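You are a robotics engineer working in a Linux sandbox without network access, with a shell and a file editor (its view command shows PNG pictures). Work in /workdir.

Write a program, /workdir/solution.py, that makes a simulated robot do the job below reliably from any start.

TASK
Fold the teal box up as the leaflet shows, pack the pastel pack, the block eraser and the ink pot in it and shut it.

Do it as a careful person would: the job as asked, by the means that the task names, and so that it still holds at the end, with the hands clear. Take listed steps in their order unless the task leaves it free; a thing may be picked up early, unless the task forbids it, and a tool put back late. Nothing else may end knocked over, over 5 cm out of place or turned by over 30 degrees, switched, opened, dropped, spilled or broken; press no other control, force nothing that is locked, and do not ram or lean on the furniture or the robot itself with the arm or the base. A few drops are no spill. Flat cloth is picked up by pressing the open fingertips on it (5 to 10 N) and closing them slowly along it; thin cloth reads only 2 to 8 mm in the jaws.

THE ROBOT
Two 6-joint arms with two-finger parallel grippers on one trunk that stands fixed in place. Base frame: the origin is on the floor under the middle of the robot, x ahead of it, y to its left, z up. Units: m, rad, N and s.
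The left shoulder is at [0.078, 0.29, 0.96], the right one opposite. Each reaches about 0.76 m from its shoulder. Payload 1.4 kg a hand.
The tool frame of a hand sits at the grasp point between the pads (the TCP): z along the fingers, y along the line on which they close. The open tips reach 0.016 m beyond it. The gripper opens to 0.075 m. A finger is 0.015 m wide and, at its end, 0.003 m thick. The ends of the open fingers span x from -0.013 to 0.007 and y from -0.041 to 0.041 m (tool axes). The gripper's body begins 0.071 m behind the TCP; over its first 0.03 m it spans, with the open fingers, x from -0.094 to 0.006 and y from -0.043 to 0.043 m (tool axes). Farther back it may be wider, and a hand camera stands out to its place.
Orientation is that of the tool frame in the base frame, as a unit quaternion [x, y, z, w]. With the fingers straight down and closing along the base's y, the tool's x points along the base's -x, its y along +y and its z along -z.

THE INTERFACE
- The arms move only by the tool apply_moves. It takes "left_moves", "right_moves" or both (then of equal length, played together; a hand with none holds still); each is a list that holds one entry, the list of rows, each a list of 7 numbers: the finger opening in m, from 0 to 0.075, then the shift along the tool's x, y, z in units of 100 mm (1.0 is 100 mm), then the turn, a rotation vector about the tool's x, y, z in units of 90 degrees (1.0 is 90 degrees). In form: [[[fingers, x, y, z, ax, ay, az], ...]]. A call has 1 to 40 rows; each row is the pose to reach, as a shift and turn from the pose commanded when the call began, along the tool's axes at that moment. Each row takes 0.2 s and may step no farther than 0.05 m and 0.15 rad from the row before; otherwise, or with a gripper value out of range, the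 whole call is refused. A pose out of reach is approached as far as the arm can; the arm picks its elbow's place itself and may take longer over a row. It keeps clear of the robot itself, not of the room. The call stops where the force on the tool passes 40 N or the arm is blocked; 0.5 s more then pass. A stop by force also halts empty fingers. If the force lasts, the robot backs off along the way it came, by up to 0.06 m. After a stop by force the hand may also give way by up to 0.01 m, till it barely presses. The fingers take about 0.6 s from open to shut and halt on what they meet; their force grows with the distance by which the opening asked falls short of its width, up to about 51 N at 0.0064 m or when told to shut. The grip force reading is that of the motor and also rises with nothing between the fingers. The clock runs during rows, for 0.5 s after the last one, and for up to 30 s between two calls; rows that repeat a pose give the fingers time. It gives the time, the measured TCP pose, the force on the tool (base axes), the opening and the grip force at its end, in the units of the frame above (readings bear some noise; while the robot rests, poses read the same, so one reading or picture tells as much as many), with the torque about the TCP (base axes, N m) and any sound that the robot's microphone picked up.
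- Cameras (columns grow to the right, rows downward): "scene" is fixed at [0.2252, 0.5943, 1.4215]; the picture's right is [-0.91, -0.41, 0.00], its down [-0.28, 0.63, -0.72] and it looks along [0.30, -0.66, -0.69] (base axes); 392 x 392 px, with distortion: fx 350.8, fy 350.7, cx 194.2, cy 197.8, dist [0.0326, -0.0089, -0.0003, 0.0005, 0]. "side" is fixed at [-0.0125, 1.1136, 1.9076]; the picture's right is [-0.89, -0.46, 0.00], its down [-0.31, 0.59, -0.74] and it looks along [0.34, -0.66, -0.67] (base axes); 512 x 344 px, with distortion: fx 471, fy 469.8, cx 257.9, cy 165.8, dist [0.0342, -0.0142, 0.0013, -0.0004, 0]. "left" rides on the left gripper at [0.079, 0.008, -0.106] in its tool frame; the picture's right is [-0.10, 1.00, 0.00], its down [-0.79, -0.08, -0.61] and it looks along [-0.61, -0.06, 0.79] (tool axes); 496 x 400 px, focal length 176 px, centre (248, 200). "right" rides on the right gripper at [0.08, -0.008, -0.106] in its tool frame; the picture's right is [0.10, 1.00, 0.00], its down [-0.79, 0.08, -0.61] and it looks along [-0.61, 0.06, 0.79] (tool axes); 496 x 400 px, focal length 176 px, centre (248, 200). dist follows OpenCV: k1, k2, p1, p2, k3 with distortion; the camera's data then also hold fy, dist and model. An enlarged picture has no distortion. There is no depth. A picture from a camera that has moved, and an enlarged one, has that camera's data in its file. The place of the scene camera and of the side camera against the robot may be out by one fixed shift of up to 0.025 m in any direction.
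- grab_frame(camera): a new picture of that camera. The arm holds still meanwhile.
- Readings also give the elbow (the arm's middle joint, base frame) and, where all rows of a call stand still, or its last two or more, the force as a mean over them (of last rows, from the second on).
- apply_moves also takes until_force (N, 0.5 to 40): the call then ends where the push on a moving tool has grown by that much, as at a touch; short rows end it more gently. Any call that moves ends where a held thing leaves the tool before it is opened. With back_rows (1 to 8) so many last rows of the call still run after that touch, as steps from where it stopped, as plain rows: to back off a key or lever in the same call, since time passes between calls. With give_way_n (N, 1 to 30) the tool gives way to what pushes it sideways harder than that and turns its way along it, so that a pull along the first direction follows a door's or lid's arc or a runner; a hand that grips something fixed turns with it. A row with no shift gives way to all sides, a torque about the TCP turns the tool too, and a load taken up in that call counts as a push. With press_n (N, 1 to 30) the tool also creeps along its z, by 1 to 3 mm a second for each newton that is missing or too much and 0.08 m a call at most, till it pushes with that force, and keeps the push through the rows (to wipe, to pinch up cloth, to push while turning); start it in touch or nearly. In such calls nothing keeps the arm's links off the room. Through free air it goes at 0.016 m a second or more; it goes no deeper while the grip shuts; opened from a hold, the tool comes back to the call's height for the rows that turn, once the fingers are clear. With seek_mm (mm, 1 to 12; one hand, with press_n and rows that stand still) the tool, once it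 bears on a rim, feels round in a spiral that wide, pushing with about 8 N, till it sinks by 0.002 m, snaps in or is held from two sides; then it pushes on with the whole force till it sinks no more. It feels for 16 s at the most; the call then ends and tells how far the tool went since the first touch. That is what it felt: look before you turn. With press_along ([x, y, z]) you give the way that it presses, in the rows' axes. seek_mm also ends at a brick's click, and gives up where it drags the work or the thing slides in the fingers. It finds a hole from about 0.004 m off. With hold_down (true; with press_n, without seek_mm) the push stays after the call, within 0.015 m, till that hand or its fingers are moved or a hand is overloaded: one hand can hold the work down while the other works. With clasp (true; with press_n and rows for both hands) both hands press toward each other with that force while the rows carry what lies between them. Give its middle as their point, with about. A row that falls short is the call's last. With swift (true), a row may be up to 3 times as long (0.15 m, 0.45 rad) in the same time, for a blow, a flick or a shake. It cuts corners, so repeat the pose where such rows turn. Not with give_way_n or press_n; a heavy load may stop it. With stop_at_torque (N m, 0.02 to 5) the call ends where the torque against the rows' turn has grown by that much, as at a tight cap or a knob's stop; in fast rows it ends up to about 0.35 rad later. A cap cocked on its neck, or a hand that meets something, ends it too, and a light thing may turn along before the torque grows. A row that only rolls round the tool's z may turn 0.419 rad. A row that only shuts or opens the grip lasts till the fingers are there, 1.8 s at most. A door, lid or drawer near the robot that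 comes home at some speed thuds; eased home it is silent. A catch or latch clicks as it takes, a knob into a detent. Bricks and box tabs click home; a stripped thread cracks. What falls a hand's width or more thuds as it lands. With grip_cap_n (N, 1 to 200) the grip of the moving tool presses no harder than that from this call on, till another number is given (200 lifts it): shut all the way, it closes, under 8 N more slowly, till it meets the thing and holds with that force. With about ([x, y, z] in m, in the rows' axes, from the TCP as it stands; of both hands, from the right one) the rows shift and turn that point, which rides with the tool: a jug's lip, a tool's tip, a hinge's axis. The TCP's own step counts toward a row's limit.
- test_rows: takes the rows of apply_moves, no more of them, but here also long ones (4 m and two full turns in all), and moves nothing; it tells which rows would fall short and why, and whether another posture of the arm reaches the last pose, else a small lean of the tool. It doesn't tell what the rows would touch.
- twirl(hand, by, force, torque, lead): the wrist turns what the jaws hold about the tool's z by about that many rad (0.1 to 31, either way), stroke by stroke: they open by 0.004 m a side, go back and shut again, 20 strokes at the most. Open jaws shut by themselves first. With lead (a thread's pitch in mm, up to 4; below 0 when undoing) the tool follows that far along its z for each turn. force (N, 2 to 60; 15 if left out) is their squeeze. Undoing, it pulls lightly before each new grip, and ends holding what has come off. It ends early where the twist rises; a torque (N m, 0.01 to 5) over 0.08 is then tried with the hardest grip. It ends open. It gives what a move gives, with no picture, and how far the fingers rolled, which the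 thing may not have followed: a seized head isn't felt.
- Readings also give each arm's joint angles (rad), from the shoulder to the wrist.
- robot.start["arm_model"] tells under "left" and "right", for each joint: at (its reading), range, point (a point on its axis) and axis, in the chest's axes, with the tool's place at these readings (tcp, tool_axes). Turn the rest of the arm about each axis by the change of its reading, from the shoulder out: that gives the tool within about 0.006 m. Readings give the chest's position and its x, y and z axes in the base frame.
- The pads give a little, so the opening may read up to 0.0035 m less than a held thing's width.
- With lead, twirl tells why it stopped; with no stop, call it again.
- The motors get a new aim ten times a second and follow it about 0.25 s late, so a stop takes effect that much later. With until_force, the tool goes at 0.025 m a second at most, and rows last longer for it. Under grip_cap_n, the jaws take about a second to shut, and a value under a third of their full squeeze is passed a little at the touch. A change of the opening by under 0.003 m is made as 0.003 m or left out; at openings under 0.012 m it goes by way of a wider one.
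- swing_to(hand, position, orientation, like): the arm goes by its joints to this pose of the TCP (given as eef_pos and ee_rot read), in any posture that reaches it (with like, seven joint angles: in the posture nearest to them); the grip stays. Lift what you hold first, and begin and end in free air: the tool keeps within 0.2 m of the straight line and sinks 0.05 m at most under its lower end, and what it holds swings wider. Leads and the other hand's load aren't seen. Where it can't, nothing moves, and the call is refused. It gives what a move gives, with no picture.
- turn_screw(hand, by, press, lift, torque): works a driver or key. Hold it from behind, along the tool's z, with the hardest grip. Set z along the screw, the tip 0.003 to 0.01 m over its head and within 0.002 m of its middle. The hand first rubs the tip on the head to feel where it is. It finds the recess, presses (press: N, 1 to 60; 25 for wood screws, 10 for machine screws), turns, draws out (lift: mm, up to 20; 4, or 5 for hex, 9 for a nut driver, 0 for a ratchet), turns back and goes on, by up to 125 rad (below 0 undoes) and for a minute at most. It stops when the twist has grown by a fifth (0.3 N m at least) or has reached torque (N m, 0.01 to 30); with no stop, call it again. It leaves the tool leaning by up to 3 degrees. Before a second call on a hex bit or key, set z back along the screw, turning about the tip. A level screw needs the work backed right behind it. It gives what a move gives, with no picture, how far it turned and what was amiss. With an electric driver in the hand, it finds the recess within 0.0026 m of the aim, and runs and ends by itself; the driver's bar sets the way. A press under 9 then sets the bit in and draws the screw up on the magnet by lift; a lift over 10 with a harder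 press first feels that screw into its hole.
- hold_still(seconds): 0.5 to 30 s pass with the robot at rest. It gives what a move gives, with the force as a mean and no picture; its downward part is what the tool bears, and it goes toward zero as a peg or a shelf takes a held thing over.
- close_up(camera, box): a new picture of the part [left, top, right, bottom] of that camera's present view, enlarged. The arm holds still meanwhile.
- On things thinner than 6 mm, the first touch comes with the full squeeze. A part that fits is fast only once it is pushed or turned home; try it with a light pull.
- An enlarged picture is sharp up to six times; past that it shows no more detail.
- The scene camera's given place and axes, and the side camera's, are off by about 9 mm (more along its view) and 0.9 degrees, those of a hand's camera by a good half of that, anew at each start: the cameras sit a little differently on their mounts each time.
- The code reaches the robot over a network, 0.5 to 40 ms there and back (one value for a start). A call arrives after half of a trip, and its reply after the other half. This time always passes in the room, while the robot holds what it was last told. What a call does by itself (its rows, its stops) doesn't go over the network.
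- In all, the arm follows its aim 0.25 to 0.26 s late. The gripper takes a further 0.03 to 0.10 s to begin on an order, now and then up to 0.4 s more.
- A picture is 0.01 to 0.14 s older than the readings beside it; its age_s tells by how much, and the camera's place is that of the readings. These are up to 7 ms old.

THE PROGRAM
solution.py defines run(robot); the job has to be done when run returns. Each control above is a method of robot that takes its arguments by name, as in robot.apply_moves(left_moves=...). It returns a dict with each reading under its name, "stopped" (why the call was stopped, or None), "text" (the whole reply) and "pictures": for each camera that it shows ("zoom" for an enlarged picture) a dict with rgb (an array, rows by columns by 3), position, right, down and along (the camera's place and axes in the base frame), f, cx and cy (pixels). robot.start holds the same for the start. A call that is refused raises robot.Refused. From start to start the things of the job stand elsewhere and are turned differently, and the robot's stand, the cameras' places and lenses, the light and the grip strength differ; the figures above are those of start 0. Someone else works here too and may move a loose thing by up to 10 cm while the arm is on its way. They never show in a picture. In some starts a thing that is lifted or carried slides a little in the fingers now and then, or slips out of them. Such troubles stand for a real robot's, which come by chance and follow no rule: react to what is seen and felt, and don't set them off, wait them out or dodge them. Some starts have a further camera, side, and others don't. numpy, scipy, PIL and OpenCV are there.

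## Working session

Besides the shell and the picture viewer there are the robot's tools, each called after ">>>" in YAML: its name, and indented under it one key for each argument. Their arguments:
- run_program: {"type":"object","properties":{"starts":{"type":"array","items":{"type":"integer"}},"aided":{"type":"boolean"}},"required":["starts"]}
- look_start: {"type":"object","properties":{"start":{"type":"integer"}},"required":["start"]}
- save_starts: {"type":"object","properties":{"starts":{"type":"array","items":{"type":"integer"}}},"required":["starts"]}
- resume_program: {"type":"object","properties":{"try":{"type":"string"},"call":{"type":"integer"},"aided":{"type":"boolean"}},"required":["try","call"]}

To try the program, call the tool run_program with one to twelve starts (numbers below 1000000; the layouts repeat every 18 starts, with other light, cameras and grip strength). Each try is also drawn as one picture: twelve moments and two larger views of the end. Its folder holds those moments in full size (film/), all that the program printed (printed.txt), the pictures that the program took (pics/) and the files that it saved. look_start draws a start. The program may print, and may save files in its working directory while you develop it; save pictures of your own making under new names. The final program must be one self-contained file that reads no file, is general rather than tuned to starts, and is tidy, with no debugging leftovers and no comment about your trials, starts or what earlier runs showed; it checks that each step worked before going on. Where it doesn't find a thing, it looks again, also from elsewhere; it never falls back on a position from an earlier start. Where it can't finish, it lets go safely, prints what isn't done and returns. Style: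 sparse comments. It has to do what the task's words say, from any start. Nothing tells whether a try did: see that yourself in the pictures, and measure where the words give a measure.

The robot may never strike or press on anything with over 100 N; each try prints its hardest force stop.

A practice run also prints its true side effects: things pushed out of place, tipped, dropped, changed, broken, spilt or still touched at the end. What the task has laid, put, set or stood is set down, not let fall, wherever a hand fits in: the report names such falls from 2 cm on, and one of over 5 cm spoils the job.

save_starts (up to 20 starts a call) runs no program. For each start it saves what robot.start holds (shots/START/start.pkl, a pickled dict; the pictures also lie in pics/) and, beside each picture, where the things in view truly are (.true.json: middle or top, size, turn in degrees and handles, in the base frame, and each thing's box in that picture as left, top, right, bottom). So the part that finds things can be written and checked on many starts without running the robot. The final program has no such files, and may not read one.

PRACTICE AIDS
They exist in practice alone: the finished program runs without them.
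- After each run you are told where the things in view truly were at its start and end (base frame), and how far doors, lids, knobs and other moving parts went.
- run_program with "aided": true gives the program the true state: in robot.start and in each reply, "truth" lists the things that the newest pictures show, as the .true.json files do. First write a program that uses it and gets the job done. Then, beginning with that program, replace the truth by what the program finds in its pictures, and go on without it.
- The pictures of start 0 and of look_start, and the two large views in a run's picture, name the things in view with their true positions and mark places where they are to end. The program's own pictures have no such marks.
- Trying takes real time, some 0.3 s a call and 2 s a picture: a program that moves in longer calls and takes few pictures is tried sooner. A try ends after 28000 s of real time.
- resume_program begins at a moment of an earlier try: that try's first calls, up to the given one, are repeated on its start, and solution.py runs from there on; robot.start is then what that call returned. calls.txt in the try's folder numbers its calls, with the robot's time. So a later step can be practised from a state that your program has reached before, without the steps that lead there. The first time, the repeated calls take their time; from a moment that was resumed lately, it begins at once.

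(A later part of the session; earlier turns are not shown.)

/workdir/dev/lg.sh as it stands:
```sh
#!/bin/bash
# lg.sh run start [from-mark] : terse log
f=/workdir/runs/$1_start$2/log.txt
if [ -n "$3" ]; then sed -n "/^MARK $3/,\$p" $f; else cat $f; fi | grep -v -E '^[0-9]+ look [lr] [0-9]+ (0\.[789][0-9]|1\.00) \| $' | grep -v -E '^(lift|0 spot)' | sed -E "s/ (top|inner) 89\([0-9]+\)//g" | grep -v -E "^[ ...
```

```bash
cd /workdir && cat src/a_math.py src/b_model.py
```

```text
"""Folds the teal mailer box, packs three things in it and shuts it.

Most places are given in the box's frame: origin under the middle of its floor,
U toward the lid, V to the left, UP upward. Lengths are in m, angles in degrees.
"""
import itertools
import re
from contextlib import suppress
from functools import partial

import cv2
import numpy as np
from scipy.ndimage import map_coordinates
from scipy.optimize import minimize
from scipy.spatial import KDTree
from scipy.spatial.transform import Rotation

U, V, UP = np.eye(3)
ZERO = np.zeros(3)
DOWN = np.diag([-1.0, 1.0, -1.0])


class Trouble(Exception):
    """A step can't go on as planned."""


def vec(*values):
    return np.array(values, float)


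def norm(x):
    return np.linalg.norm(x, axis=-1)


def turn(axis, degrees):
    (x, y, z), t = axis, np.radians(degrees)
    k = np.array([[0, -z, y], [z, 0, -x], [-y, x, 0]])
    return np.eye(3) + np.sin(t) * k + (1 - np.cos(t)) * k @ k


def rotvec(R):
    return Rotation.from_matrix(R).as_rotvec()


def slerp(A, B, t):
    return A @ Rotation.from_rotvec(rotvec(A.T @ B) * t).as_matrix()


def frame(R, p):
    T = np.eye(4)
    T[:3, :3], T[:3, 3] = R, p
    return T


def apply(T, points):
    return points @ T[:3, :3].T + T[:3, 3]


def lattice(*axes):
    return np.array(list(itertools.product(*axes)), float)


def bearing(x, y):
    return np.degrees(np.arctan2(y, x))


def wrap(degrees, period=360):
    return (degrees + period / 2) % period - period / 2


# ---------------------------------------------------------------- the blank

HALF = 0.0015
SIDES = {1: 'left ', -1: 'right '}
WOOD = vec(0.2, 0.31)
SLOT = np.array([(-60, 37.5), (-55.3, 37.5), (-55.3, 74.5), (-60, 74.5)]) / 1e3


def cut_pattern():
    """Each panel's parent, hinge (point and axis) and outline on the flat blank, in mm."""
    panels = {}
    for name, parent, u0, v0, u1, v1 in [
            ('floor', None, -64, 101.5, 64, 101.5), ('front', 'floor', -64, 102.5, -107.3, 102.5),
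            ('top', 'front', -107.3, 98.5, -113.7, 98.5), ('inner', 'top', -113.7, 98, -153.8, 98),
            ('back', 'floor', 64, 101.5, 107.3, 101.5), ('lid', 'back', 107.3, 97, 225, 97),
            ('flap', 'lid', 225, 91, 257, 80.5)]:
        panels[name] = parent, (u0, 0), -np.sign(u0) * V, [(u0, v0), (u1, v1), (u1, -v1), (u0, -v0)]
    for s, n in SIDES.items():
        for name, parent, (u, v), axis, outline in [
                ('side', 'floor', (0, 101.5), s * U, [(-60.5, 101.5), (-60.5, 145), (60.5, 145), (60.5, 101.5)]),
                ('front ear', n + 'side', (-60.5, 124), V,
                 [(-60.5, 105), (-115, 105), (-115, 133), (-95, 143), (-60.5, 143)]),
                ('back ear', n + 'side', (60.5, 124), -V,
                 [(60.5, 105), (60.5, 143), (90, 143), (108.5, 133), (108.5, 105)]),
                ('tab', 'inner', (-153.8, 56), V, [(-153.8, 39), (-156.8, 41), (-156.8, 72), (-153.8, 74)]),
                ('wing', 'lid', (170, 97), s * U,
                 [(110.7, 97), (114, 105.5), (121, 114.3), (133, 123.7), (149, 131.5), (201, 131.5), (215, 97)])]:
            panels[n + name] = parent, (u, s * v), axis, [(a, s * b) for a, b in outline]
    return panels


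def inside(points, polygon):
    edge = np.roll(polygon, -1, 0) - polygon
    normal = np.c_[-edge[:, 1], edge[:, 0]]
    return (points @ normal.T >= (normal * polygon).sum(1)).all(-1)


def anticlockwise(polygon):
    (x, y), (nx, ny) = polygon.T, np.roll(polygon, -1, 0).T
    return polygon if (x * ny - y * nx).sum() > 0 else polygon[::-1]


class Blank:
    """The jointed model of the box and the edges of it that a camera sees."""

    def __init__(self):
        panels = cut_pattern()
        self.names = list(panels)
        self.parent = {k: p[0] for k, p in panels.items()}
        self.pivot = {k: vec(*p[1], 0) / 1e3 for k, p in panels.items()}
        self.axis = {k: p[2] for k, p in panels.items()}
        self.polygon = {k: anticlockwise(np.array(p[3]) / 1e3) for k, p in panels.items()}
        slots = [('floor', anticlockwise(SLOT * [1, s])[::-1]) for s in SIDES]
        samples = []
        for name, polygon in list(self.polygon.items()) + slots:
            joined = [self.polygon[k] for k in self.names if self.parent[k] == name or self.parent[name] == k]
            for a, b in zip(polygon, np.roll(polygon, -1, 0)):
                count, along = max(1, int(norm(b - a) / 0.004)), (b - a) / norm(b - a)
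                for p in a + np.outer((np.arange(count) + 0.5) / count, b - a):
                    crease = any(inside(p + 2e-4 * vec(along[1], -along[0]), other) for other in joined)
                    samples += [[*p, 0, *along, 0, self.names.index(name), face] for face in ([0] if crease else SIDES)]
        samples = np.array(samples)
        self.point, self.along = samples[:, :3], samples[:, 3:6]
        self.owner, self.face = samples[:, 6].astype(int), samples[:, 7]

    def frames(self, angles):
        out = {'floor': frame(np.eye(3), HALF * UP)}
        for name in self.names[1:]:
            R, pivot = turn(self.axis[name], angles.get(name, 0)), self.pivot[name]
            out[name] = out[self.parent[name]] @ frame(R, pivot - R @ pivot)
        return out

    def stack(self, angles):
        return np.array(list(self.frames(angles).values()))

    def branch(self, names):
        """Which panels move with these hinges."""
        moved = set(names)
        for name in self.names:
            if self.parent[name] in moved:
                moved.add(name)
        return np.array([name in moved for name in self.names])

    def cloud(self, angles):
        T = self.stack(angles)[self.owner]
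        return np.einsum('nij,nj->ni', T[:, :3, :3], self.point) + T[:, :3, 3]

    def surface(self, angles):
        grid = lattice(np.arange(-0.15, 0.26, 0.0202), np.arange(-0.14, 0.145, 0.02), [0])
        return np.vstack([apply(T, grid[inside(grid[:, :2], self.polygon[k])]) for k, T in self.frames(angles).items()])

    def depth(self, frames, rays, skip):
        depth = np.full(len(rays), np.inf)
        for i, (T, polygon) in enumerate(zip(frames, self.polygon.values())):
            R, t = T[:3, :3], T[:3, 3]
            normal = R[:, 2] * -np.sign(R[:, 2] @ t)
            k = (t @ normal + HALF) / np.minimum(rays @ normal, -1e-9)
            hit = inside((rays * k[:, None] - t) @ R[:, :2], polygon) & (k > 0) & (skip != i)
            depth[hit] = np.minimum(depth[hit], k[hit])
        return depth

    def outline(self, T, angles, focal):
        """Where teal ends in a view: panel, place on it, place before the camera, outward direction."""
        frames = T @ self.stack(angles)
        R = frames[self.owner, :3, :3]
        P = np.einsum('nij,nj->ni', R, self.point) + frames[self.owner, :3, 3]
        along, normal = np.einsum('nij,nj->ni', R, self.along), R[:, :, 2]
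        out, distance = np.cross(along, normal), norm(P)
        ray, pixel = P / distance[:, None], distance[:, None] / focal
        facing, cut = -(normal * ray).sum(1), self.face != 0
        own = np.where(cut, facing * self.face, abs(facing)) > 0.08
        bare = cut & (-(out * ray).sum(1) * 2 * HALF > 0.7 * pixel[:, 0])
        normal = normal * self.face[:, None]
        across = np.cross(along, ray)
        across *= (np.sign((across * np.where(bare[:, None], -normal, out)).sum(1)) / (norm(across) + 1e-9))[:, None]
        shift = HALF * np.where(cut[:, None], normal, across)
        P = P + shift
        inner, outer = ((self.depth(frames, P + k * pixel * across, self.owner) - 1) * distance for k in (-1.5, 2))
        bare &= outer > 0.002
        keep = np.where(own, (inner > -0.001) & (bare | np.isinf(outer)), bare & (inner > 0.002) & np.isfinite(inner))
        keep &= P[:, 2] > 0.02
        for F in frames:
            if abs(F[:3, 2] @ F[:3, 3]) < 0.012:
                keep &= bare & np.isfinite(self.depth(frames, P - 4 * pixel * across, -1)) | (
                    abs((P - F[:3, 3]) @ F[:3, 2]) > 0.004)
        local = self.point[keep] + np.einsum('nji,nj->ni', R[keep], shift[keep])
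        return self.owner[keep], local, P[keep], across[keep]


class View:
    """A picture with its lens."""

    def __init__(self, picture):
        self.rgb, self.focal = picture['rgb'], picture['f']
        self.centre = vec(picture['cx'], picture['cy']) - 0.5
        self.scale = vec(self.focal, picture.get('fy', self.focal))
        self.bend = picture.get('dist', [0, 0])
        axes = np.array([picture['right'], picture['down'], picture['along']]).T
        self.pose = frame(Rotation.from_matrix(axes).as_matrix(), picture['position'])
        self.smooth = cv2.GaussianBlur(self.rgb.astype('f4'), (0, 0), 0.6)
        self.grey = self.smooth.mean(2)
        self.tint = self.smooth[..., 1:].mean(2) - self.smooth[..., 0]
        self.teal = self.tint / (self.grey + 20)
        card = self.teal > 0.3
        level, hue = np.median([self.grey[card], self.teal[card]], 1) if card.sum() > 50 else (100, 0.5)
        self.teal += 0.5 * (0.5 - hue)
        dull = (abs(self.teal) < 0.17) | (self.grey < 0.36 * level) & (self.teal < 0.3)
        chroma = -np.diff(np.log(self.smooth + 12))
        table = (abs(chroma - WOOD) < 0.13).all(2) & (self.grey > 60)
        usual, light = (np.median(chroma[table], 0), np.median(self.grey[table])) if table.sum() > 500 else (WOOD, 140)
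        a, b = (chroma - usual).transpose(2, 0, 1)
        wood = (abs(a) < 0.07) & (abs(b) < 0.13) & (self.grey > 45)
        self.colour = dict(wood=wood, dark=(dull | (self.grey < 0.62 * light)) & (self.teal < 0.3),
                           yellow=(a < 0.13) & (a > -0.3) & (b > 0.27), pink=(a > 0.05) & (b < -0.33),
                           red=(a > 0.42) & (abs(b + 0.15) < 0.2) & (self.smooth[..., 0] > 60))
        hiding = (dull & (self.grey < 0.85 * light) | self.colour['yellow'] | self.colour['pink']).astype('u1')
        self.blocked = cv2.dilate(cv2.morphologyEx(hiding, cv2.MORPH_OPEN, np.ones((5, 5))), np.ones((5, 5))) > 0

    def pixel(self, P):
        x = P[..., :2] / np.maximum(P[..., 2:], 1e-3)
        r2 = np.minimum((x * x).sum(-1, keepdims=True), 1)
        return x * (1 + self.bend[0] * r2 + self.bend[1] * r2 * r2) * self.scale + self.centre

    def edges(self, P, across, reach):
        """Seeks the nearest end of teal across each point, within reach pixels."""
        at = self.pixel(P)
        way = self.pixel(P + 1e-4 * across) - at
        way /= norm(way)[:, None] + 1e-12
        size = np.array(self.teal.shape[::-1])
        col, row = np.clip(np.round(at).astype(int), 0, size - 1).T
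        usable = (at > 3).all(1) & (at < size - 4).all(1) & ~self.blocked[row, col]
        steps = np.arange(-reach - 2, reach + 2.1, 0.5)
        lines = (at[:, None] + steps[None, :, None] * way[:, None]).transpose(2, 0, 1)[::-1]
        teal, tint = (map_coordinates(a, lines, order=1, mode='nearest') for a in (self.teal, self.tint))
        drop = tint[:, 3:-5] - tint[:, 5:-3]
        good = (teal[:, :-8] > 0.25) & (teal[:, 1:-7] - teal[:, 7:-1] > 0.25)
        good &= map_coordinates(self.blocked, lines[:, :, 4:-4], order=0, mode='nearest') == 0
        good[:, 1:-1] &= (drop[:, 1:-1] >= drop[:, :-2]) & (drop[:, 1:-1] > drop[:, 2:])
        good[:, [0, -1]] = False
        i, j = np.arange(len(at)), np.argmin(np.where(good, abs(steps[4:-4]), 1e3), 1).clip(1, drop.shape[1] - 2)
        a, b, c = drop[i, j - 1], drop[i, j], drop[i, j + 1]
        off = steps[4:-4][j] + 0.25 * np.clip((c - a) / np.maximum(2 * b - a - c, 1e-6), -1, 1)
        return at, way, off, usable, usable & good[i, j]

    def fingertip(self, guess, reach=22, zoom=4):
        grey = cv2.GaussianBlur(self.rgb.astype('f4').max(2), (0, 0), 0.5)
        patch = cv2.getRectSubPix(grey, (2 * reach, 2 * reach), tuple(map(float, guess)))
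        patch = cv2.resize(patch, None, fx=zoom, fy=zoom, interpolation=cv2.INTER_CUBIC)
        band = reach * zoom // 2
        dark, light = np.percentile(patch[-band:], 12), np.median(patch[:band])
        count, label = cv2.connectedComponents((patch < dark + min(0.5 * (light - dark), 45)).astype('u1'))
        rooted = np.bincount(label[-1], minlength=count)
        rooted[0] = 0
        rows, cols = np.nonzero(label == rooted.argmax())
        if light < 1.35 * dark + 10 or rooted.max() == 0 or rows.min() < 2:
            return None
        end = rows < rows.min() + 0.16 * band
        return guess + vec(cols[end].mean() + 0.5, rows.min()) / zoom - reach


class Thing:
    """A block to be packed, known by its size and by the colour of itself or of its cap."""

    def __init__(self, name, size, colour, slot, cap=None):
        self.name, self.size, self.colour, self.slot = name, vec(*size), colour, vec(*slot, 2 * HALF)
        self.corners = self.size * lattice((-0.5, 0.5), (-0.5, 0.5), (0, 1))
        self.stances = [[self.corners]]
        if cap:
            radius, low = cap
            mark = np.array([turn(UP, a) @ vec(radius, 0, z) for a in range(0, 360, 30) for z in (low, size[2])])
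            upright, middle = [mark, np.minimum(self.corners, vec(1, 1, low))], self.corners.mean(0)
            self.stances = [upright, [(part - middle) @ turn(V, 90) + middle for part in upright]]
        self.pose, self.packed = None, False

    def seek(self, view, T, level):
        """How well, and in what pose, the thing explains a blot of its colour. T leads from the base to the camera."""
        mask = cv2.morphologyEx(view.colour[self.colour].astype('u1'), cv2.MORPH_CLOSE, np.ones((5, 5)))
        back, fits = np.linalg.inv(T), [(0, 0, None)]
        for contour in cv2.findContours(mask, cv2.RETR_EXTERNAL, cv2.CHAIN_APPROX_NONE)[0]:
            hull = cv2.convexHull(contour)
            ray = back[:3, :3] @ np.r_[(contour.mean((0, 1)) - view.centre) / view.scale, 1]
            for shapes, odds in zip(self.stances, (1, 0.8)):
                start = back[:3, 3] + ray * (level + shapes[0][:, 2].mean() - back[2, 3]) / min(ray[2], -0.05)
                if cv2.contourArea(hull) > 8 and ray[2] < -0.1 and 0.1 < start[0] < 0.85 and abs(start[1]) < 0.5:
                    match, pose = self.explain(view, T, hull, vec(*start[:2], level), shapes)
                    fits.append((odds * match, match, pose))
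        return max(fits, key=lambda fit: fit[0])[1:]

    def explain(self, view, T, hull, start, shapes):
        """Fits the coloured part to a blot, and the body under it, if any, to what is dark round the blot."""
        def pose(x):
            R = turn(UP, 4 * x[2])
            return frame(R, start + vec(x[0], x[1], 0) / 1e3 - R @ shapes[0].mean(0) * [1, 1, 0])

        def outline(points, x):
            return cv2.convexHull(view.pixel(apply(T @ pose(x), points)).astype('f4'))[:, 0]

        def cover(polygon, grown=0):
            edge = np.roll(polygon, -1, 0) - polygon
            normal = np.c_[-edge[:, 1], edge[:, 0]] / (norm(edge)[:, None] + 1e-9)
            return np.clip((grid @ normal.T - (normal * polygon).sum(1)).min(1) + 0.5 + grown, 0, 1)

        def covers(x):
            masks = [cover(outline(points, x)) for points in shapes]
            far, near = (norm(apply(T @ pose(x), shapes[i].mean(0))) for i in (0, -1))
            return masks[0] * (1 - masks[-1] * (far > near)), masks[-1]

        def cost(x):
            return -sum(mask @ vote for mask, vote in zip(covers(x), votes[:len(shapes)]))

        if not 0.18 < cv2.contourArea(hull) / cv2.contourArea(outline(shapes[0], ZERO)) < 2:
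            return 0, None
        shown = view.pixel(apply(T, start + (0.02 + self.size[1] / 2) * lattice((-1, 1), (-1, 1), (0, 0.7))))
        low, high = np.clip([shown.min(0), shown.max(0)], 0, view.grey.shape[::-1]).astype(int)
        grid = lattice(*map(range, low, high)).astype(int)
        own, dark = cover(hull[:, 0], 0.8), view.colour['dark'][grid[:, 1], grid[:, 0]]
        votes = np.maximum(2 * own - 1, 0.7 * dark - 1), np.maximum(own, dark) - 0.5
        guess = min((vec(0, 0, a / 4) for a in range(0, 360, 14)), key=cost)
        x = minimize(cost, guess, method='Nelder-Mead',
                     options=dict(initial_simplex=guess + 3 * np.eye(4, 3), xatol=0.1, fatol=0.1)).x
        mark, body = covers(x)
        return mark @ own / (np.maximum(mark, own).sum() + 1) * (body @ np.maximum(own, dark)) / (body.sum() + 1), pose(x)
```

```bash
cd /workdir && W=170 dev/lg.sh 063 33 02 | head -120
```

```text
MARK 02 123 t234 {'LFE': -1, 'LS': 80, 'LBE': -1, 'RS': 75}
127 look l 148 0.87 LS 86(80) RS 81(75) | 
128 hold l@-15,48,-3 e-5,3,-6 f0,0,-18 g0 | 
plan right back ear 0,150 (80, 1, -12)
131 look r 131 0.86 LS 86(80) RS 79(75) | 
   >> 135 stopped in row 29 (right hand): the held thing left the tool; the commanded pose is now the measured one
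136 rolled r@21,-79,27 e-14,12,3 f3,-1,-1 g4 | RBE 146
140 look r 310 0.80 LS 86(80) | RS 70 RBE 70
plan right back ear 92,150 (80, 1, 0)
143 look r 290 0.84 LS 84(80) RBE 73(70) | 
   >> 146 stopped in row 14 (left hand): the force on the tool passed its limit at 40 N (the readings are from after the stop); the commanded pose is now the measured one
146 !! fold in the right back ear: a move was cut short  | box 0.374 0.114 0 t1 RS 72 RBE 118
154 look l 291 0.94 RBE 90(87) | box 0.368 0.112 -2 t0 RS 69 RBE 87
MARK 03 155 t321 {'LFE': -1, 'LS': 80, 'LBE': -1, 'RS': 69, 'RBE': 87}
159 hold l@-13,48,-2 e-3,3,-5 f0,0,-18 g0 | 
plan right front ear 20,150 (80, -1, 0)
   >> 167 stopped in row 18 (right hand): the held thing left the tool; the commanded pose is now the measured one
168 rolled r@-44,-87,26 e-9,4,1 f0,0,0 g5 | box 0.356 0.110 -10 t0 RS 77 RFE 137
172 look r 221 0.73 | box 0.359 0.109 -8 t0 RS 72 RFE 80
MARK 04 172 t359 {'LFE': -1, 'LS': 80, 'LBE': -1, 'RS': 72, 'RFE': 80, 'RBE': 86}
berth 365,110 0.0 gain 0.034
178 look l 189 0.64 LS 85(80) | 
181 carried l@-1,85,27 e-1,2,-1 f0,-1,2 g2 | box 0.364 0.096 -3 t0 LS 85
183 look l 205 0.87 LS 85(80) | box 0.366 0.095 -3 t0 LS 80
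188 look r 178 0.80 LS 85(80) | 
189 hold r@-14,-43,7 e-4,2,4 f1,1,-22 g0 | 
plan left back ear 0,125 (80, -1, 0)
194 look l 125 0.63 LS 84(80) | 
196 rolled l@47,85,28 e3,3,2 f0,0,0 g4 | LS 75 LBE 121
200 look l 340 0.77 | LBE 65
plan left back ear 88,150 (80, 1, 0)
206 rolled l@26,87,27 e-3,0,1 f0,0,0 g4 | LBE 146 RBE 86
210 look l 218 0.88 | LS 78 LBE 85
MARK 05 210 t446 {'LFE': -1, 'LS': 78, 'LBE': 85, 'RS': 72, 'RFE': 79, 'RBE': 86}
plan left front ear 0,100 (80, -1, 0)
217 rolled l@-54,69,30 e0,-1,1 f1,0,-1 g4 | LFE 96 LS 83
221 look l 268 0.87 RS 77(72) | LFE 51 LS 80
plan left front ear 51,150 (80, 1, 0)
226 look l 244 0.86 RS 76(72) | 
229 rolled l@-36,89,25 e-1,-2,-1 f0,0,0 g4 | box 0.368 0.096 -3 t0 LFE 145 LS 78 RFE 79
233 look l 310 0.81 RS 76(73) | LFE 86 LS 76
MARK 06 233 t500 {'LFE': 86, 'LS': 76, 'LBE': 85, 'RS': 73, 'RFE': 79, 'RBE': 85}
plan rock (-1, 8) 62.0 0.03
240 look r 231 0.91 | box 0.367 0.092 -3 t0 RBE 84
243 rocked r@-33,-95,62 e-6,12,4 f3,0,-2 g2 | box 0.338 0.096 1 t50 front 50 top 1 inner 1 RS 75
247 look r 224 0.83 | box 0.373 0.089 -1 t0 front 25 RS 72
255 clamp r@11,-97,21 e-1,4,0 f0,2,-15 g2 | front 22 RS 89 RFE 82 RBE 81
plan front 0
259 look l 214 0.76 RBE 85(81) RFE 78(82) | 
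265 look l 298 0.79 RFE 78(86) | front 46 RFE 86
plan front 0
268 look l 201 0.67 RFE 78(86) | 
277 low l@-44,56,11 e-3,-4,-1 f0,1,-2 g26 | box 0.372 0.093 0 t0 LFE 90 LS 89 front 88 top 93 inner 62 RFE 90
278 pinch l@-58,56,11 e-2,-4,3 f1,0,-3 g8 | box 0.374 0.093 -1 t0 LS 88 front 90 top 70 inner 110
285 press r@-61,-79,24 e0,-9,-24 f-1,-3,-8 g0 l@-57,57,11 e-1,-3,3 f1,0,-6 g9 | top 72 inner 108 RS 88
286 again r@-67,-91,10 e-6,-21,-38 f-1,-3,-4 g0 l@-62,60,8 e-6,0,0 f1,0,-4 g8 | box 0.368 0.072 -2 t0 top 70 inner 110
287 again r@-67,-92,10 e-6,-22,-38 f-1,-3,-4 g0 l@-63,61,4 e-7,1,-4 f0,1,0 g8 | 
288 again r@-67,-92,10 e-6,-22,-38 f-1,-3,-4 g0 l@-63,61,4 e-7,1,-4 f0,1,0 g8 | 
292 look l 293 0.84 RS 87(82) RFE 78(81) top 57(48) inner 56(63) | box 0.372 0.072 -2 t0 LFE 86 LS 80 front 53 top 48 inner 63 RS 82 RFE 81
296 look r 150 0.73 RFE 78(81) top 56(48) inner 55(63) | 
298 clamp r@12,-97,18 e0,4,-3 f0,2,-14 g2 | box 0.373 0.070 -2 t0 RS 89 RFE 86 RBE 78
plan front 0
300 look l 257 0.82 RBE 81(78) RFE 78(86) top 55(48) inner 56(63) | 
306 low l@-72,68,14 e-31,8,2 f4,-1,-10 g29 | LFE 68 LS 76 front 36 top 59 inner 43 RFE 84
307 pinch l@-60,66,34 e-4,6,26 f5,-4,-27 g5 | LFE 90 LS 50 front 90 top -0 inner -0 RFE 90
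312 press r@-65,-95,10 e-4,-25,-38 f-1,-3,-4 g0 l@-60,61,20 e-4,1,12 f2,-1,-16 g6 | box 0.373 0.069 -3 t0 LFE 89 LS 52 front 89 inner 4 RS 64
313 again r@-65,-95,10 e-4,-25,-38 f-1,-2,-4 g0 l@-56,61,15 e0,1,7 f1,-1,-10 g5 | box 0.375 0.067 -4 t0 LS 60
314 again r@-65,-96,10 e-4,-26,-38 f-1,-2,-4 g0 l@-58,60,15 e-2,0,7 f1,-1,-10 g5 | LS 62 inner 2
315 again r@-65,-96,10 e-4,-26,-38 f-1,-2,-4 g0 l@-59,60,15 e-3,0,7 f1,-1,-10 g5 | box 0.374 0.067 -3 t0 top -2 inner 6
319 look l 199 0.52 LS 80(65) RS 86(68) RBE 81(77) front 62(52) top 48(24) inner 67(30) | LFE 86 LS 65 front 52 top 24 inner 30 RS 68 RFE 79
319 !! roll in the front wall: the box is not seen where it should be  | 
323 look l 320 0.87 RBE 82(77) RFE 75(79) LBE 91(85) top 32(24) inner 66(30) | 
berth 393,130 0.0 gain 0.034
327 look l 197 0.65 RFE 75(79) LBE 91(85) top 32(24) inner 66(30) | 
331 carried l@11,165,24 e-1,0,-2 f0,0,0 g2 | box 0.392 0.119 -2 t0
333 look l 201 0.64 RFE 75(79) LBE 91(85) top 28(24) inner 53(30) | 
339 look r 167 0.67 LBE 91(85) top 27(24) inner 52(30) | 
341 clamp r@12,-96,21 e0,5,0 f0,2,-15 g2 | box 0.392 0.118 -3 t0 front 50 RS 89 RFE 86
plan front 0
345 look l 244 0.63 RFE 79(86) front 45(50) top 21(24) inner 46(30) | 
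357 !! roll in the front wall: the inner wall does not go down  | LFE 129 LS 89 front 92 top 33 inner 70 RFE 127
363 look l 290 0.85 LS 77(80) RBE 85(77) RFE 65(85) LBE 96(85) front 48(53) top 31(24) inner 56(30) | box 0.393 0.120 -3 t0 LFE 86 LS 80 front 53 top 24 inner 30 RS 75 RF
berth 375,110 0.0 gain 0.066
367 look l 208 0.62 RFE 66(85) LBE 95(85) front 50(53) top 29(24) inner 47(30) | 
370 carried l@-23,90,26 e0,2,-1 f0,0,0 g2 | box 0.371 0.106 -2 t0
372 look l 238 0.70 RFE 65(84) LBE 96(85) top 19(24) inner 37(30) | 
378 look r 169 0.75 LBE 95(85) top 19(24) inner 37(30) | 
380 clamp r@14,-96,18 e2,5,-3 f0,2,-14 g2 | box 0.373 0.105 -3 t0 RS 89 RFE 86 RBE 55
plan front 0
383 look l 271 0.76 RBE 79(55) LBE 92(85) top 18(24) inner 35(30) | 
390 low l@-61,65,6 e-20,5,-6 f2,0,0 g28 | LFE 69 front 13 top 14 inner 23 RFE 85
391 pinch l@-61,60,8 e-5,0,0 f0,0,0 g2 | LFE 91 front 30
398 press r@-68,-95,11 e-7,-25,-37 f-1,-2,-6 g0 l@-62,59,7 e-6,-1,-1 f0,1,-2 g3 | RS 63 RFE 79 RBE 70
399 again r@-68,-95,11 e-7,-25,-37 f-1,-2,-6 g0 l@-63,60,5 e-7,0,-3 f0,0,-1 g2 | RFE 78
400 again r@-68,-95,11 e-7,-25,-37 f-1,-2,-6 g0 l@-64,61,4 e-8,1,-4 f0,0,0 g2 | 
401 again r@-68,-95,11 e-7,-25,-37 f-1,-2,-6 g0 l@-64,61,4 e-8,1,-4 f0,0,1 g2 | RFE 76
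405 look l 325 0.73 RS 89(63) RBE 79(70) RFE 84(76) LBE 88(85) top 3(14) inner 35(23) | box 0.351 0.110 0 t0 LFE 86 LS 78
berth 375,110 0.0 gain 0.027
408 look l 169 0.61 RS 89(63) RBE 79(70) RFE 84(76) LBE 88(85) top 3(14) inner 34(23) | 
414 carried l@25,99,29 e1,1,0 f0,-1,0 g2 | box 0.375 0.105 -1 t1
416 look l 156 0.60 RS 89(63) RBE 79(70) RFE 84(76) LBE 88(85) top 3(14) inner 34(23) | box 0.374 0.105 -2 t0
419 look r 131 0.61 RS 89(63) RBE 79(70) RFE 84(76) top 3(14) inner 34(23) | 
422 clamp r@14,-95,20 e2,7,-1 f0,2,-15 g2 | box 0.377 0.106 -2 t0 RS 89 RFE 85
plan front 0
426 look l 234 0.73 RBE 78(70) top 4(14) inner 33(23) | 
434 low l@-63,65,6 e-22,5,-6 f2,0,0 g28 | LFE 69 front 8 top 13 inner 17
435 pinch l@-60,61,7 e-4,1,-1 f0,0,1 g2 | box 0.377 0.108 -2 t0 LFE 90 front 26
442 press r@-66,-95,10 e-5,-25,-38 f-1,-2,-6 g0 l@-61,60,6 e-5,0,-2 f0,0,-2 g3 | RS 62 RFE 78
443 again r@-66,-95,10 e-5,-25,-38 f-1,-2,-6 g0 l@-61,60,5 e-5,0,-3 f0,0,0 g2 | 
444 again r@-66,-95,10 e-5,-25,-38 f-1,-2,-6 g0 l@-62,61,5 e-6,1,-3 f0,0,0 g2 | box 0.375 0.107 -2 t0
445 again r@-66,-95,10 e-5,-25,-38 f-1,-2,-6 g0 l@-62,61,4 e-6,1,-4 f0,0,1 g2 | LS 80
449 look l 303 0.72 RS 87(62) RBE 78(70) RFE 85(78) front 32(26) top -0(13) inner -0(17) | box 0.352 0.113 1 t0 LFE 86 LS 79
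berth 375,110 0.0 gain 0.030
454 look l 156 0.60 RS 87(62) RBE 78(70) RFE 85(78) front 29(26) top 0(13) inner 0(17) | 
457 carried l@29,97,25 e2,2,0 f0,0,1 g2 | box 0.378 0.107 0 t0
459 look l 131 0.55 RS 86(62) RBE 77(70) RFE 85(78) top 3(13) inner 1(17) | 
462 look r 133 0.62 RS 86(62) RBE 77(70) RFE 85(78) top 3(13) inner 1(17) | 
464 clamp r@11,-97,18 e-1,4,-3 f0,1,-14 g2 | box 0.379 0.106 -1 t0 RS 89 RFE 85
plan front 0
467 look l 220 0.75 RBE 74(70) inner 14(17) | 
```

```bash
cd /workdir && for d in runs/05[5-9]_start* runs/06[0-3]_start*; do if [ -f $d/log.txt ]; then grep -h -E '^[0-9]+ (low|pinch|press r@-[4-7].,-[6-9].,[0-9]+ .* l@|again)' $d/log.txt | head -4 | cut -c1-150 | sed "s|^|${d#runs/} |" ; fi; done | grep -E 'pinch|press' | sed -E 's/ (LFE|RFE|LS|RS|RBE|LBE) [0-9]+//g; s/box [0-9. -]+t[0-9]+//' | head -90
```

```text
055_start0 195 pinch l@-55,57,11 e1,-3,3 f1,0,-2 g8 |  top 70 front 90 inner 110
055_start0 202 press r@-60,-71,44 e1,-1,-4 f0,0,-18 g0 l@-56,57,11 e0,-3,3 f0,0,-6 g9 |  top 81 inner 100
055_start15 197 pinch l@-56,58,10 e0,-2,2 f0,0,-1 g8 |  front 90 top 71 inner 110
055_start15 204 press r@-61,-72,43 e0,-2,-5 f0,0,-18 g0 l@-56,58,10 e0,-2,2 f0,0,-5 g9 | top 81 inner 100
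055_start7 214 pinch l@-61,60,5 e-5,0,-3 f0,0,2 g8 |  front 90 top 70 inner 110
055_start7 221 press r@-62,-72,40 e-1,-2,-8 f0,-1,-16 g0 l@-61,61,4 e-5,1,-4 f0,0,-1 g9 | top 81 inner 100
059_start1 200 pinch l@-53,56,13 e3,-4,5 f1,0,-4 g9 | inner 110 top 70 front 90
059_start1 207 press r@-64,-73,43 e-3,-3,-5 f0,-1,-17 g0 l@-54,56,12 e2,-4,4 f0,0,-7 g9 | inner 100 top 81
059_start10 211 pinch l@-56,57,12 e0,-3,4 f1,0,-4 g8 |  inner 110 top 70 front 90
059_start10 218 press r@-59,-71,45 e2,-1,-3 f0,0,-18 g0 l@-56,57,12 e0,-3,4 f1,0,-8 g9 | inner 100 top 81
059_start11 189 pinch l@-54,56,14 e2,-4,6 f1,0,-5 g9 | front 90 top 72 inner 108
059_start11 195 press r@-63,-72,44 e-2,-2,-4 f0,-1,-18 g0 l@-54,57,13 e2,-3,5 f1,0,-8 g9 | 
059_start13 217 pinch l@-52,56,12 e4,-4,4 f0,0,-3 g8 | top 70 inner 110
059_start13 223 press r@-61,-73,43 e0,-3,-5 f0,0,-18 g0 l@-53,57,11 e3,-3,3 f0,0,-6 g9 |  top 77 inner 103
059_start2 215 pinch l@-52,57,11 e4,-3,3 f0,0,-2 g9 | front 90 top 73 inner 108
059_start2 222 press r@-60,-74,43 e1,-4,-5 f0,-1,-17 g0 l@-53,57,10 e3,-3,2 f0,0,-5 g9 |  top 81 inner 100
059_start3 200 pinch l@-56,57,12 e0,-3,4 f1,0,-4 g8 | front 90 top 69 inner 111
059_start3 207 press r@-59,-73,44 e2,-3,-4 f0,0,-18 g0 l@-56,57,11 e0,-3,3 f0,0,-6 g9 | top 81 inner 100
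059_start4 267 pinch l@-53,57,14 e3,-3,6 f1,0,-5 g9 | inner 110 top 70 front 90
059_start4 274 press r@-62,-70,46 e-1,0,-2 f0,0,-18 g0 l@-54,57,13 e2,-3,5 f0,0,-8 g9 | inner 100 top 81
059_start5 237 pinch l@-56,56,12 e0,-4,4 f1,0,-3 g8 |  front 90 top 69 inner 111
059_start5 244 press r@-59,-72,44 e2,-2,-4 f0,0,-17 g0 l@-57,56,11 e-1,-4,3 f0,1,-6 g9 | top 80 inner 100
059_start6 217 pinch l@-55,57,12 e1,-3,4 f1,0,-4 g8 |  front 90 top 70 inner 110
059_start6 224 press r@-62,-72,43 e-1,-2,-5 f0,-1,-18 g0 l@-55,57,11 e1,-3,3 f0,0,-6 g9 | top 80 inner 100
059_start8 217 pinch l@-55,56,11 e1,-4,3 f0,0,-2 g8 |  front 90 top 70 inner 110
059_start8 224 press r@-63,-74,41 e-2,-4,-7 f0,-1,-17 g0 l@-55,56,10 e1,-4,2 f0,1,-6 g9 | top 80 inner 100
059_start9 209 pinch l@-57,57,15 e-1,-3,7 f1,0,-7 g9 | front 90 top 69 inner 111
059_start9 216 press r@-61,-71,43 e0,-1,-5 f0,-1,-17 g0 l@-57,57,15 e-1,-3,7 f1,0,-10 g9 | 
063_start18 244 pinch l@-51,56,12 e5,-4,4 f0,0,-2 g9 |  inner 110 top 70 front 90
063_start18 251 press r@-61,-71,43 e0,-1,-5 f0,0,-18 g0 l@-52,57,11 e4,-3,3 f0,0,-6 g9 |  inner 100 top 81
063_start19 197 pinch l@-56,57,11 e0,-3,3 f0,0,-3 g9 |  inner 110 top 70 front 90
063_start19 202 press r@-65,-73,43 e-4,-3,-5 f0,-1,-18 g0 l@-56,57,10 e0,-3,2 f0,0,-5 g9 | inner 100 top 81
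063_start20 240 pinch l@-55,56,14 e1,-4,6 f1,0,-5 g8 | inner 110 top 70 front 90
063_start20 247 press r@-62,-71,44 e-1,-1,-4 f0,-1,-17 g0 l@-55,56,12 e1,-4,4 f0,0,-7 g9 |  inner 100 top 81
063_start25 201 pinch l@-52,56,13 e4,-4,5 f0,0,-4 g9 |  inner 110 top 70 front 90
063_start25 208 press r@-63,-75,41 e-2,-5,-7 f0,0,-17 g0 l@-53,56,12 e3,-4,4 f0,0,-7 g9 |  inner 100 top 80
063_start26 223 pinch l@-54,56,12 e2,-4,4 f1,0,-3 g8 | front 90 top 69 inner 111
063_start26 230 press r@-62,-72,43 e-1,-2,-5 f0,0,-18 g0 l@-54,56,11 e2,-4,3 f0,1,-6 g9 | top 80 inner 100
063_start27 201 pinch l@-54,58,12 e2,-2,4 f0,0,-4 g9 | front 90 top 70 inner 110
063_start27 207 press r@-64,-72,44 e-3,-2,-4 f0,-1,-18 g0 l@-54,58,11 e2,-2,3 f0,0,-7 g9 |  top 71 inner 109
063_start32 228 pinch l@-52,58,13 e4,-2,5 f1,0,-4 g9 | inner 110 top 70 front 90
063_start32 235 press r@-60,-71,43 e1,-1,-5 f0,-1,-17 g0 l@-53,58,11 e3,-2,3 f0,0,-7 g9 | inner 100 top 80
063_start33 278 pinch l@-58,56,11 e-2,-4,3 f1,0,-3 g8 |  front 90 top 70 inner 110
063_start33 285 press r@-61,-79,24 e0,-9,-24 f-1,-3,-8 g0 l@-57,57,11 e-1,-3,3 f1,0,-6 g9 | top 72 inner 108
063_start34 190 pinch l@-55,56,15 e1,-4,7 f1,0,-7 g8 | front 90 top 70 inner 110
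063_start34 197 press r@-61,-71,45 e0,-1,-3 f0,-1,-17 g0 l@-55,57,13 e1,-3,5 f1,0,-9 g9 | top 81 inner 100
063_start35 194 pinch l@-57,57,13 e-1,-3,5 f1,0,-5 g8 | front 90 top 70 inner 111
063_start35 201 press r@-63,-75,40 e-2,-5,-8 f0,-1,-17 g0 l@-57,57,13 e-1,-3,5 f1,0,-8 g9 | top 81 inner 100
```

```bash
cd /workdir && ls runs/063_start33 | head -50 | tr '\n' ' '; ls runs/063_start33/pics | head -20
```

```text
calls.txt film film.png fit_000.jpg fit_005.jpg fit_009.jpg fit_019.jpg fit_023.jpg fit_033.jpg fit_037.jpg fit_043.jpg fit_046.jpg fit_050.jpg fit_054.jpg fit_058.jpg fit_062.jpg fit_077.jpg fit_081.jpg fit_087.jpg fit_100.jpg fit_104.jpg fit_123.jpg fit_127.jpg fit_131.jpg fit_140.jpg fit_143.jpg fit_154.jpg fit_158.jpg fit_162.jpg fit_172.jpg fit_178.jpg fit_183.jpg fit_188.jpg fit_194.jpg fit_200.jpg fit_204.jpg fit_210.jpg fit_214.jpg fit_221.jpg fit_226.jpg fit_233.jpg fit_240.jpg fit_247.jpg fit_250.jpg fit_259.jpg fit_265.jpg fit_268.jpg fit_292.jpg fit_296.jpg fit_300.jpg 000_left.json
000_left.png
000_right.json
000_right.png
000_scene.json
000_scene.png
000_side.json
000_side.png
007_right.json
007_right.png
012_left.json
012_left.png
024_right.json
024_right.png
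029_right.json
029_right.png
043_right.json
043_right.png
048_left.json
048_left.png
```

```bash
cd /workdir && W=150 dev/lg.sh 063 34 11 | head -70
```

```text
MARK 11 321 t692 {'RS': 90, 'RFE': 90, 'RBE': 86, 'LS': 89, 'LBE': 85, 'LFE': 90, 'LW': 90, 'RW': 92, 'front': 89, 'back': 41, 'top': 87, 'inner': 92,
berth 365,100 0.0 gain 0.048
326 look l 137 0.76 LW 92(90) back 35(41) lid 9(-0) flap 61(64) | 
329 carried l@61,92,26 e2,-1,-2 f0,0,1 g2 | box 0.376 0.096 0 t1
331 look l 132 0.75 LW 92(90) back 35(41) lid 8(-0) flap 60(64) | box 0.375 0.097 0 t0
plan pastel pack 3 0 46/0 46/0 -70,-159
336 look r 56 0.62 LW 92(90) back 35(41) lid 8(-0) flap 60(64) | 
336 spot r pack 0.93 -121,-192,-92 err -1,0,-0
336 spot r eraser 0.65 -15,-209,52 err -1,1,-6
336 spot r pot 0.53 -70,266,-63 err -168,436,19
plan pastel pack 3 0 -59/0 -59/0 -70,-159
340 took r@-122,-193,16 e-1,-1,-1 f0,0,-4 g0 | 
341 put r@-89,-168,16 e-19,-9,-1 f2,1,-6 g0 | 
345 look r 100 0.85 LW 92(90) back 35(41) lid 8(-0) flap 60(64) | 
345 spot r pack 0.89 -87,-166,-91 err 1,0,1
345 spot r eraser 0.87 -12,-210,-121 err 2,0,1
345 spot r pot 0.76 98,-169,95 err 0,1,-3
  drop 16
  drop 16
plan pastel pack 6 45 -1/0 90/0 0,-48
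349 look r 154 0.63 back 36(41) lid 7(-0) flap 60(64) | 
349 spot r pack 0.90 -88,-166,-91 err 0,0,1
349 spot r eraser 0.82 -15,-209,58 err -1,1,0
349 spot r pot 0.68 92,-169,95 err -6,1,-3
  drop 16
plan pastel pack 6 45 -1/0 90/0 0,-48
353 took r@-88,-165,0 e0,1,-2 f0,0,-1 g45 | 
354 over r@2,-43,60 e2,5,0 f0,-1,-1 g45 | 
355 look r 183 0.68 back 35(41) lid 8(-0) flap 58(64) | 
358 put r@0,-48,4 e0,0,-1 f0,0,-2 g45 | 
362 look r 232 0.80 back 35(41) lid 7(-0) flap 59(64) | 
362 spot r pack 0.91 -2,-46,180 err 0,0,1
362 spot r eraser 0.94 -12,-210,59 err 1,-1,1
362 spot r pot 0.82 99,-169,9 err 0,0,1
MARK 12 362 t783 {'RS': 90, 'RFE': 90, 'RBE': 86, 'LS': 89, 'LBE': 85, 'LFE': 90, 'LW': 90, 'RW': 92, 'front': 89, 'back': 41, 'top': 87, 'inner': 92,
  drop 7
  drop 7
plan block eraser 6 28 -31/16 75/16 24,32
365 look r 146 0.76 back 35(41) lid 8(-0) flap 59(64) | 
365 spot r pack 0.98 2,-40,-1 err 4,6,0
365 spot r eraser 0.91 -9,-209,-121 err 4,0,1
365 spot r pot 0.24 99,-168,96 err 0,1,-2
  drop 8
plan block eraser 6 28 -31/16 15/16 24,32
368 took r@-9,-209,1 e0,0,-1 f0,0,-1 g27 | 
369 over r@25,32,61 e1,0,1 f0,0,-2 g27 | 
370 look r 128 0.80 back 36(41) lid 7(-0) flap 59(64) | 
375 put r@24,32,5 e0,0,0 f0,0,-4 g27 | 
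379 look r 179 0.75 back 36(41) lid 7(-0) flap 59(64) | 
379 spot r pack 0.93 0,-48,-1 err 1,-1,0
379 spot r eraser 0.89 24,32,-76 err 2,1,-0
379 spot r pot 0.83 100,-171,-179 err 1,0,-7
MARK 13 379 t827 {'RS': 90, 'RFE': 90, 'RBE': 86, 'LS': 89, 'LBE': 85, 'LFE': 90, 'LW': 90, 'RW': 92, 'front': 89, 'back': 41, 'top': 87, 'inner': 92,
  drop 5
  drop 5
plan ink pot 6 32 -269/20 90/20 -16,64
382 look r 100 0.56 back 37(41) lid 6(-0) flap 59(64) | 
382 spot r pack 0.00 
382 spot r eraser 0.34 17,47,102 err -5,16,-2
382 spot r pot 0.76 100,-172,-80 err 1,-1,2
  drop 7
plan ink pot 6 32 -80/4 0/4 -32,24
386 took r@96,-175,-1 e-4,-3,-3 f0,0,-1 g34 | 
387 over r@-27,29,59 e5,5,-1 f-1,-1,0 g34 | 
388 look r 161 0.86 back 36(41) lid 6(-0) flap 58(64) | 
390 put r@-33,22,4 e-1,-2,-1 f0,0,-2 g34 | 
394 look r 144 0.74 back 36(41) lid 6(-0) flap 59(64) | box 0.374 0.100 -1 t0
394 spot r pack 0.91 3,-51,-179 err 3,0,0
394 spot r eraser 0.87 25,32,-79 err 3,2,-4
394 spot r pot 0.48 -29,22,145 err 7,3,-36
```

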